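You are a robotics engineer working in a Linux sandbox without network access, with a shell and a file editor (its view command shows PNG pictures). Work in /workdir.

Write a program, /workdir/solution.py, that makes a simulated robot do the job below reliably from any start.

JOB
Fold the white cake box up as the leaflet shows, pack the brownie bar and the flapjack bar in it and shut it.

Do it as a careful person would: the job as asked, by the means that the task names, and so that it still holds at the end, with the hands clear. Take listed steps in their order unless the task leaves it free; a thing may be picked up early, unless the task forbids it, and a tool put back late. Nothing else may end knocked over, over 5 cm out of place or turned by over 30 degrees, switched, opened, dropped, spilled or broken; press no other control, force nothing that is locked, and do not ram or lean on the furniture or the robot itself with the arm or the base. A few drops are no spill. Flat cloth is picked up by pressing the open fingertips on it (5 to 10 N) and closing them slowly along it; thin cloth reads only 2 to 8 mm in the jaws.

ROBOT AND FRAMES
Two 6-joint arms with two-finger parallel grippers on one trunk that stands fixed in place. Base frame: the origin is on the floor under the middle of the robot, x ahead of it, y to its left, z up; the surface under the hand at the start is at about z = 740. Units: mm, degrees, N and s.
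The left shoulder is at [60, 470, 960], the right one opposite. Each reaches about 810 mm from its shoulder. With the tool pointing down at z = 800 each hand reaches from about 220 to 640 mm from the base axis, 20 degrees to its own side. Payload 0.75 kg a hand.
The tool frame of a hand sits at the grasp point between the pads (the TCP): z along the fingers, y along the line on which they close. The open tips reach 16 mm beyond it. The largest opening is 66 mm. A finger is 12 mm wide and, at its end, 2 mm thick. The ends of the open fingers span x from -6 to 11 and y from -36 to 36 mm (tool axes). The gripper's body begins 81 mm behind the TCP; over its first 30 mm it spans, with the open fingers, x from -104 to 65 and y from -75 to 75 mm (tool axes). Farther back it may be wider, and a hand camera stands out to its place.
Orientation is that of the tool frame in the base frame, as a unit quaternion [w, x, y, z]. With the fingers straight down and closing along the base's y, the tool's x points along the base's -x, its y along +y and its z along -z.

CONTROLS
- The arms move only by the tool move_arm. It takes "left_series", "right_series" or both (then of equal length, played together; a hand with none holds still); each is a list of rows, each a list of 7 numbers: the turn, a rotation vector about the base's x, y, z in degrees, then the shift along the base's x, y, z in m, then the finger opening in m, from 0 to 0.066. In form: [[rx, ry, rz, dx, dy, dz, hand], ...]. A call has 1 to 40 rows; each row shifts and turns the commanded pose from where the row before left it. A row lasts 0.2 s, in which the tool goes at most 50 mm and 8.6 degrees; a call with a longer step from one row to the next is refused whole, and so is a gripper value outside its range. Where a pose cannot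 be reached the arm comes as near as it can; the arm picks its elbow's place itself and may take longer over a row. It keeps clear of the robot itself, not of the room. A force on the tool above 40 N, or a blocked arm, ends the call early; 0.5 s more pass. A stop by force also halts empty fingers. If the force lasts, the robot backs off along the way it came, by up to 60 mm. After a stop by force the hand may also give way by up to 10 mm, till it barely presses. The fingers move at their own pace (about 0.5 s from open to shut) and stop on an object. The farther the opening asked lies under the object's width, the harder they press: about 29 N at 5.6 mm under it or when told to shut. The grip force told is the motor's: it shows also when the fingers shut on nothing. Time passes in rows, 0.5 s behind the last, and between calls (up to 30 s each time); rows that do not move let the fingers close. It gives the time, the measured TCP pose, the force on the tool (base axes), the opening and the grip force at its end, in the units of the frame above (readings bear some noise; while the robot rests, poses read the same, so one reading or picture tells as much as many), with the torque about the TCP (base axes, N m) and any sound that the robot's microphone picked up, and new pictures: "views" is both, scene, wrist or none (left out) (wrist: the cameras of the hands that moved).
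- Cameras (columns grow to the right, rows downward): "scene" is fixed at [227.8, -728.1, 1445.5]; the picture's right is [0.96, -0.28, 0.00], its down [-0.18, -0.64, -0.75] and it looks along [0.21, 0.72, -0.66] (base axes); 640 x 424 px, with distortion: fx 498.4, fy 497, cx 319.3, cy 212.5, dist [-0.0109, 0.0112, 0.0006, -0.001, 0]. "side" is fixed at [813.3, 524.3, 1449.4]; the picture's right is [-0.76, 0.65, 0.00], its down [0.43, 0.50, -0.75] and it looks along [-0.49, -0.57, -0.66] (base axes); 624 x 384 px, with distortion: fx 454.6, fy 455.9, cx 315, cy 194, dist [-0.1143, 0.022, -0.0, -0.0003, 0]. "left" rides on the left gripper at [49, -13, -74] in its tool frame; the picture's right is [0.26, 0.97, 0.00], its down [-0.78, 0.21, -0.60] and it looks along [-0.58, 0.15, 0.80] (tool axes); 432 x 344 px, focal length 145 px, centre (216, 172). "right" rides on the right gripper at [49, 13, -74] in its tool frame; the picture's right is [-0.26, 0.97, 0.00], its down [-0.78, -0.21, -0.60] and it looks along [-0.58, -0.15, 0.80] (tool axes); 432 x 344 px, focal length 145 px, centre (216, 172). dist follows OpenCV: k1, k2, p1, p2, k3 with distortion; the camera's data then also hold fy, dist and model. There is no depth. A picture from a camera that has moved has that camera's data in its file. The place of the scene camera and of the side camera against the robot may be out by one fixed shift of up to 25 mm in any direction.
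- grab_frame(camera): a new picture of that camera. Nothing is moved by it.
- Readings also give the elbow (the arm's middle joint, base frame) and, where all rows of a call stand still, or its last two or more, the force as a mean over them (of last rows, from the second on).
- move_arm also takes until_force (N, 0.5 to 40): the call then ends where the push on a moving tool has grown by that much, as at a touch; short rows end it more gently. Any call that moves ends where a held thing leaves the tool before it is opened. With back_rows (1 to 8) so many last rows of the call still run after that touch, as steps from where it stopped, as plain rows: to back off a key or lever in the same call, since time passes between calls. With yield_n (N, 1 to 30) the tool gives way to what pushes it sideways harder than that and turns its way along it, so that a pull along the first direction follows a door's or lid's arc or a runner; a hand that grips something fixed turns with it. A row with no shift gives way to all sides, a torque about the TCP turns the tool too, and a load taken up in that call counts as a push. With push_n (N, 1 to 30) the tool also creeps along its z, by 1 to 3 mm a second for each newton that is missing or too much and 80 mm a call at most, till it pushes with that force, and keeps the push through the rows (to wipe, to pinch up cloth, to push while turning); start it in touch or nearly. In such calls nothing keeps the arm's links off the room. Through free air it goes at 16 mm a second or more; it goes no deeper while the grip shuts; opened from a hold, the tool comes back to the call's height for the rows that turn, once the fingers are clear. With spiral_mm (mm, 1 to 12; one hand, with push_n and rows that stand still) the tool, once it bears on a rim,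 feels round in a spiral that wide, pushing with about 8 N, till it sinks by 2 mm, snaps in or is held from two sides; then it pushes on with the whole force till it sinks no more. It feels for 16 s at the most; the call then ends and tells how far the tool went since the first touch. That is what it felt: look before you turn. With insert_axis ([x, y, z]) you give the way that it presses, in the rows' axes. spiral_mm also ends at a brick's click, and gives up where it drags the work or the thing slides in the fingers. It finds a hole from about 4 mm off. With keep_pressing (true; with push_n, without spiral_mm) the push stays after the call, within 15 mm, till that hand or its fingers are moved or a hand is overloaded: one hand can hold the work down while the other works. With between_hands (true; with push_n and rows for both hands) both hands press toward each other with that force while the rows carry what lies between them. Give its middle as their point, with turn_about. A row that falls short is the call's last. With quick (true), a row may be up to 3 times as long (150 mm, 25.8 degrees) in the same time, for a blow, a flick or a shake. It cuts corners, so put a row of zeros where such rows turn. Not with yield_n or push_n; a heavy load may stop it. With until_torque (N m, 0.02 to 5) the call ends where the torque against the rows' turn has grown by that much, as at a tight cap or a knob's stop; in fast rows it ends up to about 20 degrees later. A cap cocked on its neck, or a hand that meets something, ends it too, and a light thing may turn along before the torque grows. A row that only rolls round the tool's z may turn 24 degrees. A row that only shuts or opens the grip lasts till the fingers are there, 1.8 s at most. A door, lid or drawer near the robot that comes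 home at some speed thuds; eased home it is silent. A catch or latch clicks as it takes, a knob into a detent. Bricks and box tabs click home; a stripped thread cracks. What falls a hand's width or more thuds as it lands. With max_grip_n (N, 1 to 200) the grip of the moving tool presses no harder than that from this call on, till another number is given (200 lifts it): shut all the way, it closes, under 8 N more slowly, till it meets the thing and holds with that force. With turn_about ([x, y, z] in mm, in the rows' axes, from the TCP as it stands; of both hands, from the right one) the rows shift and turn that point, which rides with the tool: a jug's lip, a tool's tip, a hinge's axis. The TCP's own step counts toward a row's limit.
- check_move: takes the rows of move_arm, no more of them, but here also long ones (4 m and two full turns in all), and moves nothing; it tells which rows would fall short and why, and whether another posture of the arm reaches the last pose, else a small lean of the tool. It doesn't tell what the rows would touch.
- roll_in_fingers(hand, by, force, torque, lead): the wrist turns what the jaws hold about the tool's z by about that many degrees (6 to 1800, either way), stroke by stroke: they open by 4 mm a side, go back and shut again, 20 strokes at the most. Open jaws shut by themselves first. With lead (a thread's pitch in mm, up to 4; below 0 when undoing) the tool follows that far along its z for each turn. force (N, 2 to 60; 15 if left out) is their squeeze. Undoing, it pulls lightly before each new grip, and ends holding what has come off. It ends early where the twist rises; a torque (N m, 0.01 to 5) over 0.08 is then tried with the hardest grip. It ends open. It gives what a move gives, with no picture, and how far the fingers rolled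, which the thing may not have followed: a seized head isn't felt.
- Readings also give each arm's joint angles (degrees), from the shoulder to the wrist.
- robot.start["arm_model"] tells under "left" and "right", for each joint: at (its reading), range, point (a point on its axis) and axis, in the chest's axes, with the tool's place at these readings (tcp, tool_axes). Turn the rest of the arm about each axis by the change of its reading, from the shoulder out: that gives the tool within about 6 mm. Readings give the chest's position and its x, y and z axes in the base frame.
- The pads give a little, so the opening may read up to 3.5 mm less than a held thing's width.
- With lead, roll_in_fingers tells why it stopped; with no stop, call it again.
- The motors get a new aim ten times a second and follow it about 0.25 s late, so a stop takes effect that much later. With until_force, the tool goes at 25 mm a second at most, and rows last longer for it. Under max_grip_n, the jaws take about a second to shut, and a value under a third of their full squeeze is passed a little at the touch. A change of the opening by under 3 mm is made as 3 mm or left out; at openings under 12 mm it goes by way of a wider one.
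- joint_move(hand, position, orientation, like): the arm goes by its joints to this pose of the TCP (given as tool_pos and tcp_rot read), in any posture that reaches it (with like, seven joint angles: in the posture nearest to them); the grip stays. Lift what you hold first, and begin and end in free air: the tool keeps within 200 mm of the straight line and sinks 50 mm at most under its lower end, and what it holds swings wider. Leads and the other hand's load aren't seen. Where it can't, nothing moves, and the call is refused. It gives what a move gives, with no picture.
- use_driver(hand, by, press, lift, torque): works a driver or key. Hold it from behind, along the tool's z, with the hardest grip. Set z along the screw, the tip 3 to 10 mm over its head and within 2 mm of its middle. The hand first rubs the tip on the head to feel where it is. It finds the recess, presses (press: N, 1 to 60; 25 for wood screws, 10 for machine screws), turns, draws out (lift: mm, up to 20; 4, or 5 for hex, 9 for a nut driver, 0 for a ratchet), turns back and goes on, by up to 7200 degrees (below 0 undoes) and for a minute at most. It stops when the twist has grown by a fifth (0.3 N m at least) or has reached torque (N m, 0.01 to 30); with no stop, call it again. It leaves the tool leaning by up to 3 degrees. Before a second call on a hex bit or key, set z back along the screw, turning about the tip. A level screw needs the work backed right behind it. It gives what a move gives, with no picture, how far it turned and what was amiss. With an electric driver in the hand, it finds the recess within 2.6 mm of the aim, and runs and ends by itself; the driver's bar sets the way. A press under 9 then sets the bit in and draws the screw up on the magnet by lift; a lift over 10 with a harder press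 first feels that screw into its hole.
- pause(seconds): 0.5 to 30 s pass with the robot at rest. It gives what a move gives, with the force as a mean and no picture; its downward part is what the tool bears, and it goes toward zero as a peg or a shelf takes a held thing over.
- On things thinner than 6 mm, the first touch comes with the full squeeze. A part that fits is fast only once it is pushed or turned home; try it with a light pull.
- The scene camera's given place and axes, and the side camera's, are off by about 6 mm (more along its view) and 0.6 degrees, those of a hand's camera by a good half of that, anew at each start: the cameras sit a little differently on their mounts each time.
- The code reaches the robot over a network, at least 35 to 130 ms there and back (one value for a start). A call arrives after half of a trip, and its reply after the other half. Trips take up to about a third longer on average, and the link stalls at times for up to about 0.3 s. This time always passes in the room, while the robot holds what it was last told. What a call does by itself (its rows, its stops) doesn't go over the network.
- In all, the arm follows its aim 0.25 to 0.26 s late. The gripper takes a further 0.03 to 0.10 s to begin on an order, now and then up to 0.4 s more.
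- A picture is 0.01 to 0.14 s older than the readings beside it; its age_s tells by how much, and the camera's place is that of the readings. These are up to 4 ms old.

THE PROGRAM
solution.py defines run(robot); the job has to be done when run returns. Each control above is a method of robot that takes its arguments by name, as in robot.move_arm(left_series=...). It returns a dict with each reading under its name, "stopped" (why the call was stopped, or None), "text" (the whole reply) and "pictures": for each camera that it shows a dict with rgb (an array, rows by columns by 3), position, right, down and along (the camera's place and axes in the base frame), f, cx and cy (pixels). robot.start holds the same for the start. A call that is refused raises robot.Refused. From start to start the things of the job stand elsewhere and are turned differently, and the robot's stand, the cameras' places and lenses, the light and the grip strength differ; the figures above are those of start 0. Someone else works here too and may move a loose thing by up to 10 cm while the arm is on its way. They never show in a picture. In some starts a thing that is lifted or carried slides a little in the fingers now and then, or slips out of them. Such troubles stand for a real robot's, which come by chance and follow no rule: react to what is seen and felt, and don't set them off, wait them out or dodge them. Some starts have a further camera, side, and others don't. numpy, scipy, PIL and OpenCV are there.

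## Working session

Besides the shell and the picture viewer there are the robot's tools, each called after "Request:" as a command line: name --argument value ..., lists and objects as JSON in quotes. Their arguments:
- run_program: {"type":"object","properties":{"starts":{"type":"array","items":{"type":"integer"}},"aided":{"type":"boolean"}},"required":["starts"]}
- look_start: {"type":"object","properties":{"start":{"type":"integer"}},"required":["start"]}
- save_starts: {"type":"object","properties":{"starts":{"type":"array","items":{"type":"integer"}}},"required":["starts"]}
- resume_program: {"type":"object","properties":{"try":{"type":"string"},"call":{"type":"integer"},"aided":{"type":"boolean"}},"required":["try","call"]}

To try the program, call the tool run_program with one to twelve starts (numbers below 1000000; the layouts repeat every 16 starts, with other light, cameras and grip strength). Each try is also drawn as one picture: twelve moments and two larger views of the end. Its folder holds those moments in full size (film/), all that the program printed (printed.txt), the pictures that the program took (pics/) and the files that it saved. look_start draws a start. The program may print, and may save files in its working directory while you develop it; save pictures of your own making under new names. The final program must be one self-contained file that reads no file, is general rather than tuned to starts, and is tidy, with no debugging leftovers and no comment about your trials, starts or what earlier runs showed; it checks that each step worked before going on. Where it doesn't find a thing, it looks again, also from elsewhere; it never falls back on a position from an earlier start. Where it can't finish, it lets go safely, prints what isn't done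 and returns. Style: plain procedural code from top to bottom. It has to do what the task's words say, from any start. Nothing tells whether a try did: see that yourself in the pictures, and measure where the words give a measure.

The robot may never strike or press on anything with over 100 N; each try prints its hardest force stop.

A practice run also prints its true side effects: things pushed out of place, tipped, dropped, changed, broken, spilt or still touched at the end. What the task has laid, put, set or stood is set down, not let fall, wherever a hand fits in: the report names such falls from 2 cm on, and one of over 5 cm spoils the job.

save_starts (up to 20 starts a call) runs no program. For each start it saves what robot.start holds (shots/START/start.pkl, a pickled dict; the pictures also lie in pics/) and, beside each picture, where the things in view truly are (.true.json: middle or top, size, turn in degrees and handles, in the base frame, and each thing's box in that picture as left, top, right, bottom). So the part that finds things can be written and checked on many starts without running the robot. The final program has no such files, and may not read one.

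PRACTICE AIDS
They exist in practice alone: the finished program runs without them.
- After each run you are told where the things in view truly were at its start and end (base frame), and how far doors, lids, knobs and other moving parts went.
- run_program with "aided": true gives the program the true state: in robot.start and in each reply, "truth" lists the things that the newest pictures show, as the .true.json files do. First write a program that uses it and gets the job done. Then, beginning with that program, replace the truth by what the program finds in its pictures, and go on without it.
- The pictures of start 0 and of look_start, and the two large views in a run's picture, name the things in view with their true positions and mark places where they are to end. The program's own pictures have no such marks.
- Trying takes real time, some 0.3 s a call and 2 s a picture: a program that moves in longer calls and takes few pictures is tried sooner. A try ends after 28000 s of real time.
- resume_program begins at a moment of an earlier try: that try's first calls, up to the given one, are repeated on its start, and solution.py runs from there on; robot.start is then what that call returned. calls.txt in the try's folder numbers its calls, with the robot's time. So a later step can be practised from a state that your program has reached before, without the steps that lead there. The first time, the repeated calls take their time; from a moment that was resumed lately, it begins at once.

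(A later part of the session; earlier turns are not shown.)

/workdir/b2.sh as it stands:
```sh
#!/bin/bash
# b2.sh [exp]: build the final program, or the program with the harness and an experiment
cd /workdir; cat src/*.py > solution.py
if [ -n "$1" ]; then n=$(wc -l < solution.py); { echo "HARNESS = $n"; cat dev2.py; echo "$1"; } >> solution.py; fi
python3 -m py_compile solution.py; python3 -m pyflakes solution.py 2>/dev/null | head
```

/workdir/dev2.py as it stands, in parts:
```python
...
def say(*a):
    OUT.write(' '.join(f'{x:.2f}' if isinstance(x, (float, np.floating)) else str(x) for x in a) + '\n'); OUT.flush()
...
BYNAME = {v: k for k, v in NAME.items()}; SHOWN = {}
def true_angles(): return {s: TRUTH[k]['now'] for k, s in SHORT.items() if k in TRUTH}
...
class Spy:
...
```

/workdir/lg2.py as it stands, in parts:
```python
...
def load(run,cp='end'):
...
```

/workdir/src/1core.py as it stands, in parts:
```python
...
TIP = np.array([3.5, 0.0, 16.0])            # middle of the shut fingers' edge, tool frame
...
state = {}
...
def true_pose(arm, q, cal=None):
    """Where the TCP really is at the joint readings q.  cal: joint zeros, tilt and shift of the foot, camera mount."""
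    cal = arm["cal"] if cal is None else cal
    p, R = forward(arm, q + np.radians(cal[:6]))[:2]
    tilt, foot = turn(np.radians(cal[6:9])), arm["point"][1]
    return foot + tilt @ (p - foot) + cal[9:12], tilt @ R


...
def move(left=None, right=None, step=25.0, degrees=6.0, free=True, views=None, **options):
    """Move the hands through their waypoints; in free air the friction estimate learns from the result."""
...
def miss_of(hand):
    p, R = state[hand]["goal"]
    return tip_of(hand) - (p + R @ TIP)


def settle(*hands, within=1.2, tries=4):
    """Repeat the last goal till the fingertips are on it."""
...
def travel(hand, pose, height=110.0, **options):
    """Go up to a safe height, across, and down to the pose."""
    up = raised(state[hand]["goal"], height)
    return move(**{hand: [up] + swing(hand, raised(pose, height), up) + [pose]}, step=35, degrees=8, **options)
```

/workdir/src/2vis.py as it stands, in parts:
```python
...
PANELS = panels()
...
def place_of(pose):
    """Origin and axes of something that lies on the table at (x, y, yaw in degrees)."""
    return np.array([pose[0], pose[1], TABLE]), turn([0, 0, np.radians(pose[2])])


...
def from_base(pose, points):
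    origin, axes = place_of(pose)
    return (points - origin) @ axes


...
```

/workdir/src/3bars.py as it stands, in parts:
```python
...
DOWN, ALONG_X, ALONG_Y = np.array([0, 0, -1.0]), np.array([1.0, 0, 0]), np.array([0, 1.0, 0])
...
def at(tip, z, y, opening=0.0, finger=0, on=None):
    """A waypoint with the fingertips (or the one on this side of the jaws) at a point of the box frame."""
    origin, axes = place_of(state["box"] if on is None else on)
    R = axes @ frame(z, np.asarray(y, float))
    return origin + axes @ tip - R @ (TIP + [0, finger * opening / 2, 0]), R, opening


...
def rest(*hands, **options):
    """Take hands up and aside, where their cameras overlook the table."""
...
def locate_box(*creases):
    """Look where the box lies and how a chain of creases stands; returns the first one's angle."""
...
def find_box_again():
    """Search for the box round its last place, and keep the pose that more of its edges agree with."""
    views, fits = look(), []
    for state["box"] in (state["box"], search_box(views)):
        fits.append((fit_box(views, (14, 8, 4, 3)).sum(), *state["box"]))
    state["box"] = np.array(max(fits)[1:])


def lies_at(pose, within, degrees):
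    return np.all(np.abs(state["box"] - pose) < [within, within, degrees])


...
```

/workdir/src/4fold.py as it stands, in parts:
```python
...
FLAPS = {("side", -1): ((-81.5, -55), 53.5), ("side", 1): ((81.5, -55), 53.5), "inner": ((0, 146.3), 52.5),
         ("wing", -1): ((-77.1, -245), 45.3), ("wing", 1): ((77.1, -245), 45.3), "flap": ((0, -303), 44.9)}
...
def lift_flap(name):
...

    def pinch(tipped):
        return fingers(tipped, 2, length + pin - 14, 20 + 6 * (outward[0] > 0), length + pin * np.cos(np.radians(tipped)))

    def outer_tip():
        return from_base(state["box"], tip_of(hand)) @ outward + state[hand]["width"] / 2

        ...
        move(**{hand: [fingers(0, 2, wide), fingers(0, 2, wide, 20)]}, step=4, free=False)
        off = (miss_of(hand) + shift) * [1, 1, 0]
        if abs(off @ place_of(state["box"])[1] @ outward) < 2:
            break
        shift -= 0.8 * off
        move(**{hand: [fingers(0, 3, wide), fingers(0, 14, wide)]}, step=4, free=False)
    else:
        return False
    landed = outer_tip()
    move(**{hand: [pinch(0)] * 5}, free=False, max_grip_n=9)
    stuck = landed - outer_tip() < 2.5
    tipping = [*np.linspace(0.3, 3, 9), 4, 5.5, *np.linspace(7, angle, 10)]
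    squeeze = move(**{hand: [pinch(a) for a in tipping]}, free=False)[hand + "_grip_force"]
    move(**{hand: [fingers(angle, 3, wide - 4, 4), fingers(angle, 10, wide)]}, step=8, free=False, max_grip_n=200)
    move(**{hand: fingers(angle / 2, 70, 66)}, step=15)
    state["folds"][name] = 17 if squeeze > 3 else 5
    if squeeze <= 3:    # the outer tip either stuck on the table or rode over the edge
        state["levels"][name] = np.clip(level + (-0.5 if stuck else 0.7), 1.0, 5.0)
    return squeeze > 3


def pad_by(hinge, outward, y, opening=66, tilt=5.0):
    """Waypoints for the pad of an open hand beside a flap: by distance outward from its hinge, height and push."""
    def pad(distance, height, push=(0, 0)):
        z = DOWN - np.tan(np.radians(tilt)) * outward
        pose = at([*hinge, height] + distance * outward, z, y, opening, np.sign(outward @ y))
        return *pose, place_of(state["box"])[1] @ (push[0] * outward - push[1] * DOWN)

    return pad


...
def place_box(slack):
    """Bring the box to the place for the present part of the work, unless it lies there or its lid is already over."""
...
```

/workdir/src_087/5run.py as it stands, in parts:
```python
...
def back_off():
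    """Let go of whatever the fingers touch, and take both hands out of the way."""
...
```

```bash
cd /workdir; sed -n '/STEP 4/,$p' runs/095_start111/out.txt | cut -c1-170 | head -50; for n in 088 095; do echo $n; grep -h 'RETRY lift' runs/${n}_*/out.txt | cut -d' ' -f5 | sort | uniq -c; done; grep -c . /dev/null; for n in 06 07 08; do grep -h 'RETRY lift' runs/${n}?_*/out.txt | cut -d' ' -f5 | sort | uniq -c | tr '\n' ' '; echo; done
```

```text
STEP 4 move_on sides ok call 94 t=257 cpu=1 peak 16 l move_on:1307>clear_bars:935>find_bar:821>overlook:812>travel:325 | 
  #99 located [398.6 -96.9   0.6] dbox [-5.6 -4.1 -0.6] bare 0.001 | 
STEP 5 lift_flap RS ok call 106 t=278 cpu=0 peak 29 r lift_flap:1041 | RS=16
  #111 located [400.9 -96.    0.5] dbox [-4.9 -4.  -0.5] bare 0.000 | 
  RETRY lift_flap LS 1
  #126 located [395.9 -97.3  -0.3] dbox [-4.9 -3.7  0.3] bare 0.001 | LS=16
  STOP 133 lift_flap:1050 stopped in row 3 (right hand): the force on the tool passed its limit at 40 N (the readings are [-2.  0. -0.] [-2. -0.  1.]
  PRINT Cut short: stopped in row 3 (right hand): the force on the tool passed its limit at 40 N (the readings are from after the
  SEARCH [395.9 -97.3  -0.3] -> [ 395.9 -101.3   -0.3]
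  RETRY lift_flap LS 2
  #147 located [396.3 -97.8  -0.2] dbox [-5.3 -3.2  0.2] bare 0.001 | 
  RETRY lift_flap LS 3
  #161 located [389.3 -98.4  -1.1] dbox [-4.3 -3.6  0.1] bare 0.000 | LS=24
  RETRY lift_flap LS 4
  #176 located [ 383. -100.   -2.] dbox [-4. -4. -0.] bare 0.000 | LS=29
  RETRY lift_flap LS 5
  #194 located [ 377.3 -100.2   -2.6] dbox [-4.3 -3.8 -0.4] bare 0.000 | 
  RETRY lift_flap LS 6
  #206 located [ 372.2 -101.1   -3. ] dbox [-4.2 -3.9  0. ] bare 0.000 | LS=31
  STOP 213 lift_flap:1050 stopped in row 4 (right hand): the force on the tool passed its limit at 40 N (the readings are [-2.  1.  0.] [-1.  2.  6.]
  PRINT Cut short: stopped in row 4 (right hand): the force on the tool passed its limit at 40 N (the readings are from after the
  SEARCH [ 372.2 -101.1   -3. ] -> [ 372.2 -101.1   -3. ]
  RETRY lift_flap LS 7
  #227 located [ 373.5 -101.2   -3.2] dbox [-4.5 -3.8  0.2] bare 0.000 | 
  RETRY lift_flap LS 8
  #253 located [ 368.2 -101.8   -3.8] dbox [-4.2 -4.2 -0.2] bare 0.001 | 
STEP 6 lift_flap LS FAILED call 261 t=493 cpu=5 peak 34 r lift_flap:1050 | 
END RS=16 LS=32 RFE=0 LFE=0 RBE=0 LBE=0 FW=0 WT=-0 IW=0 BW=-0 LID=0 RW=0 LW=0 LF=0 [ 50. 423.   9.] [167. 432.   9.]
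088
      1 IW
      1 LS
      2 LW
      1 RS
     11 RW
095
     11 LS
      5 LW
      1 RS
      3 RW
0
      3 IW       3 LF       1 LS       5 LW       4 RS      12 RW 
      9 IW       6 LF       1 LS       3 LW       2 RS      17 RW 
      1 IW       1 LS       2 LW       1 RS      11 RW 
```

```bash
cd /workdir; grep -h 'located' runs/0{88,95}_*/out.txt | grep -oE '(RS|LS|RW|LW|LF|FW) -?[0-9]+/-?[0-9]+' | awk '{split($2,a,"/"); if (a[2]<40) print $1, a[2], a[1]}' | sort | awk '{s[$1]=s[$1]" "$3"/"$2} END {for (k in s) print k, s[k]}'
cat > exp_lift3.py <<'EOF'
def trial(name, level, variant, angle=40):
    (hinge, length), outward, shift = FLAPS[name], PANELS[name][1], np.zeros(3)
    hand, pin = ("left", 4.5) if name == "inner" else ("right", 6.0)
    y, wide = ALONG_Y if outward[1] else -ALONG_X, length + pin + 5
    def fingers(tipped, height, opening, press=0.0, width=None):
        z = DOWN + np.tan(np.radians(tipped - level)) * outward
        p, R, _ = at([*hinge, height] - pin * outward, z, y, width or opening, -np.sign(outward @ y))
        return p + shift, R, opening, press * DOWN
    def pinch(tipped, press):
        return fingers(tipped, 2, length + pin - 14, press, length + pin * np.cos(np.radians(tipped)))
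    def tips():
        p, R = true_pose(state[hand], state[hand]['q']); w = state[hand]['width']
        e = [from_base(state['box'], p + R @ (TIP + [0, s * w / 2, 0])) - [*hinge, 0] for s in (-1, 1)]
        e.sort(key=lambda v: v @ outward)
        F = place_of(state['box'])[1].T @ state['robot'].arm[hand + '_wrist_force']
        return f"[in {e[0] @ outward:.0f},{e[0][2]:.1f} w{w - length:.0f} g{state['robot'].arm[hand + '_grip_force']:.0f} F{F @ outward:.0f},{F[2]:.0f}]"
    move(**{hand: fingers(0, 25, wide)}, max_grip_n=200)
    locate_box()
    move(**{hand: fingers(0, 14, wide)})
    for _ in range(4):
        settle(hand)
        move(**{hand: [fingers(0, 2, wide), fingers(0, 2, wide, 20)]}, step=4, free=False)
        off = (miss_of(hand) + shift) * [1, 1, 0]
        if abs(off @ place_of(state["box"])[1] @ outward) < 2:
            break
        shift -= 0.8 * off
        move(**{hand: [fingers(0, 3, wide), fingers(0, 14, wide)]}, step=4, free=False)
    log = tips()
    move(**{hand: [pinch(0, variant[0])] * 5}, free=False, max_grip_n=9)
    log += ' ' + tips()
    for arc, press in variant[1:]:
        g = move(**{hand: [pinch(a, press) for a in arc]}, free=False)[hand + "_grip_force"]
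        log += f' {arc[-1]:.0f}:' + tips()
    angle = arc[-1]
    move(**{hand: [fingers(angle, 3, wide - 4, 4), fingers(angle, 10, wide)]}, step=8, free=False, max_grip_n=200)
    move(**{hand: fingers(angle / 2, 70, 66)}, step=15)
    locate_box(name)
    return g > 3, log
def experiment(robot, cp, names, variants, levels):
    robot = Spy(robot); KEEP[0] = False
    NCALL[0], d = pickle.load(open('/workdir/runs/%s/cp_%s.pkl' % cp, 'rb')); state.update({'levels': {}, **d}); state['robot'] = robot; state['attempt'] = 0
    for name in names:
        hand = 'left' if name == 'inner' else 'right'
        def ready():
            place_box(12)
            (hinge, length), outward = FLAPS[name], PANELS[name][1]
            travel(hand, at([*hinge, 40] + 22 * outward, DOWN, ALONG_Y if outward[1] else -ALONG_X, 60), 70)
        if hand == 'right': rest('left')
        ready()
        for level in levels:
            for i, v in enumerate(variants):
                state['firmness'] = 1.0
                try:
                    if not lies_at(state[state['part']], 25, 8): ready()
                    ok, log = trial(name, level, v); say('TRIAL', BYNAME[name], i, level, 'OK' if ok else '--', log, f"{true_angles().get(BYNAME[name], -99):.0f}")
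                except Failed as e:
                    say('TRIAL', BYNAME[name], i, level, 'STOP'); back_off(); find_box_again(); ready()
SLOW = [*np.linspace(0.3, 3, 9), 4, 5.5, 7]
def stages(p0, p1, p2): return [p0, (SLOW, p1), ([11, 14, 18], p2), ([22, 25, 29], p2), ([33, 36, 40], p2)]
EOF
./b2.sh "$(cat exp_lift3.py)
def run(robot): experiment(robot, ('095_start111', 5), [('side', 1)], [stages(26, 26, 26), stages(32, 24, 34), stages(32, 24, 28)], [2.6])"
```

```text
RW  13/16 13/16 12/17 12/17 14/17 14/17 14/18 14/18 15/18 15/18 15/18 15/18 15/18 14/19 16/19
FW  -1/-0 -1/-0 -1/-0 -2/-0 -2/-0 -2/-0 -2/-0 -2/-0 -2/-0 -2/-0 -2/-0 1/-0 -1/0 -1/0 -2/0
LS  16/16 16/17 17/17 17/17 17/18 17/18 18/18 18/18 18/18 18/18 18/18 20/18 21/21 22/21 24/24
LF  9/15 13/16 14/16 9/16 9/16 9/16 10/17 11/17 11/17 11/18 11/18 11/18 15/18 16/18 12/19
LW  11/17 13/17 13/17 14/17 14/17 16/17 13/18 15/18 15/18 15/18 15/18 16/18 15/20 18/22 18/22
RS  14/16 15/16 16/16 16/16 16/17 16/17 17/17 18/17 15/18 17/18 17/18 17/18 17/18 17/18 18/18
```

Request:
resume_program --try "095_start111" --call 106 --aided true

```text
start 111: the program ran to its end; ended at 353 s after 64 calls; force stops 0; side effects: none; picture: runs/096_start111/film.png
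truly, at the start (base frame, mm): white cake box middle [448.0, -91.0, 741.0], turned -178.0 degrees; brownie bar middle [321.0, 173.0, 749.0], turned -9.0 degrees; white cake box inside top [448.0, -93.0, 743.0], turned -178.0 degrees; flapjack bar middle [585.0, 151.0, 749.0], turned -30.0 degrees; white cake box inner wall middle [442.0, 81.0, 741.0], turned to -0.0 degrees (shut 90.0, open 0.0); white cake box wall top middle [443.0, 52.0, 741.0], turned to -0.0 degrees (shut 90.0, open 0.0); white cake box front wall middle [444.0, 22.0, 741.0], turned to -0.0 degrees (shut 90.0, open 0.0); white cake box right front ear middle [336.0, 17.0, 741.0], turned to -0.0 degrees (shut 90.0, open 0.0); white cake box right side middle [340.0, -95.0, 741.0], turned to -0.0 degrees (shut 90.0, open 0.0); white cake box right back ear middle [344.0, -208.0, 741.0], turned to 0.0 degrees (shut 90.0, open 0.0); white cake box left front ear middle [552.0, 25.0, 741.0], turned to -0.0 degrees (shut 90.0, open 0.0); white cake box back wall middle [452.0, -205.0, 741.0], turned to -0.0 degrees (shut 90.0, open 0.0); white cake box right lid wing middle [359.0, -319.0, 741.0], turned to 0.0 degrees (shut 90.0, open 0.0); white cake box lid middle [456.0, -313.0, 741.0], turned to 0.0 degrees (shut 90.0, open 0.0); white cake box left side middle [556.0, -88.0, 741.0], turned to -0.0 degrees (shut 90.0, open 0.0); white cake box left back ear middle [560.0, -200.0, 741.0], turned to 0.0 degrees (shut 90.0, open 0.0)
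truly, at the end (base frame, mm): white cake box middle [385.0, -105.0, 742.0], turned 178.0 degrees; brownie bar middle [447.0, 311.0, 749.0], turned 90.0 degrees; white cake box inside top [385.0, -107.0, 743.0], turned 178.0 degrees; flapjack bar middle [564.0, 310.0, 749.0], turned 90.0 degrees; white cake box left side middle [488.0, -108.0, 756.0], turned to 34.2 degrees (shut 90.0, open 0.0); white cake box left back ear middle [485.0, -220.0, 756.0], turned to 0.0 degrees (shut 90.0, open 0.0); white cake box back wall middle [382.0, -218.0, 742.0], turned to -0.0 degrees (shut 90.0, open 0.0); white cake box left front ear middle [491.0, 5.0, 756.0], turned to 0.0 degrees (shut 90.0, open 0.0); white cake box left lid wing middle [476.0, -332.0, 742.0], turned to 0.0 degrees (shut 90.0, open 0.0); white cake box front wall middle [388.0, 8.0, 742.0], turned to 0.1 degrees (shut 90.0, open 0.0); white cake box lid middle [379.0, -326.0, 741.0], turned to -0.0 degrees (shut 90.0, open 0.0); white cake box right side middle [278.0, -102.0, 749.0], turned to 16.4 degrees (shut 90.0, open 0.0); white cake box right back ear middle [275.0, -215.0, 749.0], turned to 0.0 degrees (shut 90.0, open 0.0); white cake box wall top middle [388.0, 38.0, 742.0], turned to -0.1 degrees (shut 90.0, open 0.0); leaflet middle [707.0, -306.0, 873.0], turned -107.0 degrees; white cake box inner wall middle [389.0, 68.0, 742.0], turned to 0.0 degrees (shut 90.0, open 0.0)
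truly, parts that move: white cake box inner wall turns from 90 (shut) to 0 (open) degrees: -0 at the start, -0 to 0.1 on the way, 0 at the end; white cake box wall top turns from 90 (shut) to 0 (open) degrees: -0 at the start, -0.1 to -0 on the way, -0.1 at the end; white cake box front wall turns from 90 (shut) to 0 (open) degrees: -0 at the start, -0 to 0.1 on the way, 0.1 at the end; white cake box right front ear turns from 90 (shut) to 0 (open) degrees: -0 at the start, -0 to -0 on the way, -0 at the end; white cake box right side turns from 90 (shut) to 0 (open) degrees: -0 at the start, -0 to 42.2 on the way, 16.4 at the end; white cake box right back ear turns from 90 (shut) to 0 (open) degrees: 0 at the start, 0 to 0 on the way, 0 at the end; white cake box left front ear turns from 90 (shut) to 0 (open) degrees: -0 at the start, -0 to -0 on the way, 0 at the end; white cake box back wall turns from 90 (shut) to 0 (open) degrees: -0 at the start, -0 to 0.1 on the way, -0 at the end
```

```bash
cd /workdir; cut -c1-260 runs/096_*/out.txt
```

```text
  #112 located [401.1 -95.8   0.5] dbox [-5.1 -4.2 -0.5] bare 0.001 | RS=16
  #124 located [395.2 -97.   -0.4] dbox [-5.2 -4.  -0.6] bare 0.000 LS 14/14 | LS=14
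TRIAL LS 0 2.60 -- [in -4,2.6 w11 g0 F-6,24] [in -4,2.7 w4 g9 F2,13] 7:[in -4,3.2 w3 g8 F18,14] 18:[in -4,3.5 w3 g9 F6,17] 29:[in -5,3.3 w2 g7 F13,14] 40:[in -2,3.5 w-8 g0 F4,19] 14
  #128 located [395.  -97.   -0.4] dbox [-5.  -4.  -0.6] bare 0.000 | 
  #150 located [390.4 -99.8  -1.1] dbox [-4.4 -3.2  0.1] bare 0.000 LS 28/27 | LS=27
TRIAL LS 1 2.60 OK [in -5,2.8 w10 g0 F17,24] [in -6,2.8 w1 g9 F16,19] 7:[in -7,2.7 w1 g8 F18,14] 18:[in -7,3.2 w-0 g8 F20,21] 29:[in -8,3.5 w-1 g8 F18,22] 40:[in -8,3.9 w-3 g7 F16,19] 27
  #154 located [390.6 -99.7  -1.1] dbox [-4.6 -3.3  0.1] bare 0.000 | 
  #170 located [ 389.3 -101.3   -1.3] dbox [-4.3 -3.7 -0.7] bare 0.000 LS 34/34 | LS=34
TRIAL LS 2 2.60 -- [in -6,2.7 w11 g0 F20,23] [in -5,2.8 w-3 g8 F-2,19] 7:[in -6,3.0 w-4 g7 F13,15] 18:[in -6,3.1 w-6 g4 F14,17] 29:[in -6,3.4 w-7 g1 F14,14] 40:[in -6,3.8 w-9 g0 F11,13] 34
```

```bash
cd /workdir; for n in 088 095; do echo $n; grep -h -A1 'RETRY lift' runs/${n}_*/out.txt | grep -v '^--' | paste - - | awk '{printf "%s %s %s | ", $2,$3,$4; for (i=NF-1;i<=NF;i++) printf "%s ", $i; print ""}'; done
```

```text
088
lift_flap RW 1 | | RW=2 
lift_flap RW 2 | 0.005 | 
lift_flap RS 1 | | RS=5 
lift_flap RW 1 | 0.000 | 
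lift_flap RW 2 | 0.000 | 
lift_flap RW 3 | 0.000 | 
lift_flap RW 4 | | RW=4 
lift_flap LW 1 | 0.000 | 
lift_flap LS 1 | 0.000 | 
lift_flap IW 1 | | IW=8 
lift_flap RW 1 | 0.000 | 
lift_flap RW 2 | 0.000 | 
lift_flap RW 3 | 0.000 | 
lift_flap RW 4 | 0.000 | 
lift_flap RW 5 | 0.000 | 
lift_flap LW 1 | 0.000 | 
095
lift_flap LS 1 | | LS=14 
lift_flap LW 1 | | LW=9 
lift_flap RW 1 | | RW=5 
lift_flap LS 1 | | LS=8 
lift_flap RW 1 | | RW=6 
lift_flap LW 1 | | LW=7 
lift_flap LW 2 | 0.001 | 
lift_flap RS 1 | | RS=3 
lift_flap LS 1 | | LS=9 
lift_flap RW 1 | | IW=88 
lift_flap LW 1 | 0.000 | 
lift_flap LW 2 | | LW=10 
lift_flap LS 1 | | LS=16 
lift_flap LS 2 | 0.001 | 
lift_flap LS 3 | | LS=24 
lift_flap LS 4 | | LS=29 
lift_flap LS 5 | 0.000 | 
lift_flap LS 6 | | LS=31 
lift_flap LS 7 | 0.000 | 
lift_flap LS 8 | 0.001 | 
```

```bash
cd /workdir; python3 - <<'EOF'
p='src/4fold.py'; s=open(p).read()
a=s.index('    def pinch(tipped):'); b=s.index('    def outer_tip():')
s=s[:a]+'''    def pinch(tipped, press):
        return fingers(tipped, 2, length + pin - 14, press, length + pin * np.cos(np.radians(tipped)))

'''+s[b:]
s=s.replace('''    landed = outer_tip()
    move(**{hand: [pinch(0)] * 5}, free=False, max_grip_n=9)
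''','''    landed, firm = outer_tip(), 32 if outward[0] > 0 else 22
    move(**{hand: [pinch(0, firm)] * 5}, free=False, max_grip_n=9)
''')
s=s.replace('''    tipping = [*np.linspace(0.3, 3, 9), 4, 5.5, *np.linspace(7, angle, 10)]
    squeeze = move(**{hand: [pinch(a) for a in tipping]}, free=False)[hand + "_grip_force"]
''','''    tipping = [pinch(a, 20) for a in (*np.linspace(0.3, 3, 9), 4, 5.5)] + [pinch(a, firm) for a in np.linspace(7, angle, 10)]
    squeeze = move(**{hand: tipping}, free=False)[hand + "_grip_force"]
''')
a=s.index('    state["folds"][name] = 17 if squeeze > 3 else 5'); b=s.index('def pad_by(')
s=s[:a]+'''    state["folds"][name] = 17 if squeeze > 3 else 5
    if squeeze > 3 or locate_box(name) > 10:
        return True
    state["levels"][name] = np.clip(level + (-0.5 if stuck else 0.7), 1.5, 4.5)
    return False


'''+s[b:]
s=s.replace('''    stuck = landed - outer_tip() < 2.5
''','''    stuck = landed - outer_tip() < 2.5      # the outer tip bears on the table too hard to slide
''')
open(p,'w').write(s)
EOF
awk 'length > 125 {print FILENAME": "FNR": "length}' src/*.py; sed -n '/STEP 16/,/STEP 17/p' runs/095_start107/out.txt | cut -c1-200;  sed -n '/STEP 27/,/STEP 28/p' runs/095_start110/out.txt | cut -c1-200
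```

```text
STEP 16 raise_front ok call 296 t=623 cpu=1 peak 23 r raise_front:1161>travel:325 | 
  #309 grip seat_tabs:1222 10.30 30.20
  #311 grip seat_tabs:1230 8.40 23.60
  #316 grip seat_tabs:1235 8.40 19.40
  HEARD 323 click, click roll_front:1198>seat_tabs:1241>stroke:1211
  STOP 324 roll_front:1198>seat_tabs:1241>stroke:1212>bear:260 stopped in row 2 (left hand): the force on the tool passed its limit at 40 N (the readings are  [-1.  0.  2.] [-1. -4.  2.]
  PRINT Cut short: stopped in row 2 (left hand): the force on the tool passed its limit at 40 N (the readings are from after the 
  #328 grip back_off:1477 0.00 24.00
  SEARCH [389.1 -18.   -2.3] -> [405.1 -22.   -3.5]
  RETRY roll_front 1
  #336 located [402.6 -20.   -2.8] dbox [ 3.4  1.  -0.2] bare 0.000 FW 86/90 WT 85/93 IW 89/86 | RFE=90 LFE=90 RBE=81 LBE=89 FW=90 WT=93 IW=86
  #340 located [402.4 -20.   -2.9] dbox [ 3.6  1.  -0.1] bare 0.000 | 
  #356 grip seat_tabs:1222 11.00 32.70
  #358 grip seat_tabs:1230 8.90 14.40
  #371 located [401.9 -25.4  -2.6] dbox [4.1 1.4 0.6] bare 0.007 FW 85/90 WT 83/87 IW 89/92 | WT=87 IW=92
STEP 17 roll_front ok call 372 t=753 cpu=4 peak 38 l roll_front:1198>seat_tabs:1241>stroke:1211 | 
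STEP 27 pack brownie 22 ok call 577 t=1128 cpu=1 peak 18 l pack:1388>overlook:812>travel:325 | BW=41
  #581 located [389.6  95.4  -2.3] dbox [0.4 3.6 0.3] bare 0.012 | 
  #581 bar flapjack 0.42 [563. 315.  86.] true [562.0, 320.0, 749.0] 90.00 0
  #582 bar flapjack 0.69 [563. 317.  90.] true [562.0, 320.0, 749.0] 90.00 0
  plan ('left', array([563., 317.,  90.]), array([388.1,  55.5,  87.7]), (0, 0))
  #585 bar flapjack 0.35 [535. 244.  86.] true [533.0, 245.0, 749.0] 92.00 0
  #586 bar flapjack 0.04 [462.6 242.4  44. ] true [533.0, 245.0, 749.0] 92.00 0
  RETRY pack flapjack -40 1
  #590 located [389.6  97.   -2.3] dbox [0.4 2.  0.3] bare 0.009 | 
  #590 bar flapjack 0.34 [535. 241.  90.] true [533.0, 245.0, 749.0] 92.00 0
  #591 bar flapjack 0.69 [534. 241.  91.] true [533.0, 245.0, 749.0] 92.00 0
  plan ('left', array([534., 241.,  91.]), array([388. ,  57. ,  87.7]), (0, 0))
  #594 bar flapjack 0.71 [533. 241.  91.] true [533.0, 245.0, 749.0] 92.00 0
  #597 grip carry_bar:886 44.90 3.30
  #604 bar flapjack 0.65 [391.6  56.   86. ] true [392.0, 59.0, 752.0] 88.00 0
STEP 28 pack flapjack -40 ok call 605 t=1179 cpu=1 peak 22 l pack:1387>carry_bar:889>set_down:853 | 
```

```bash
cd /workdir; ./b2.sh 'def run(robot): go(robot)'
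```

```text
(no output)
```

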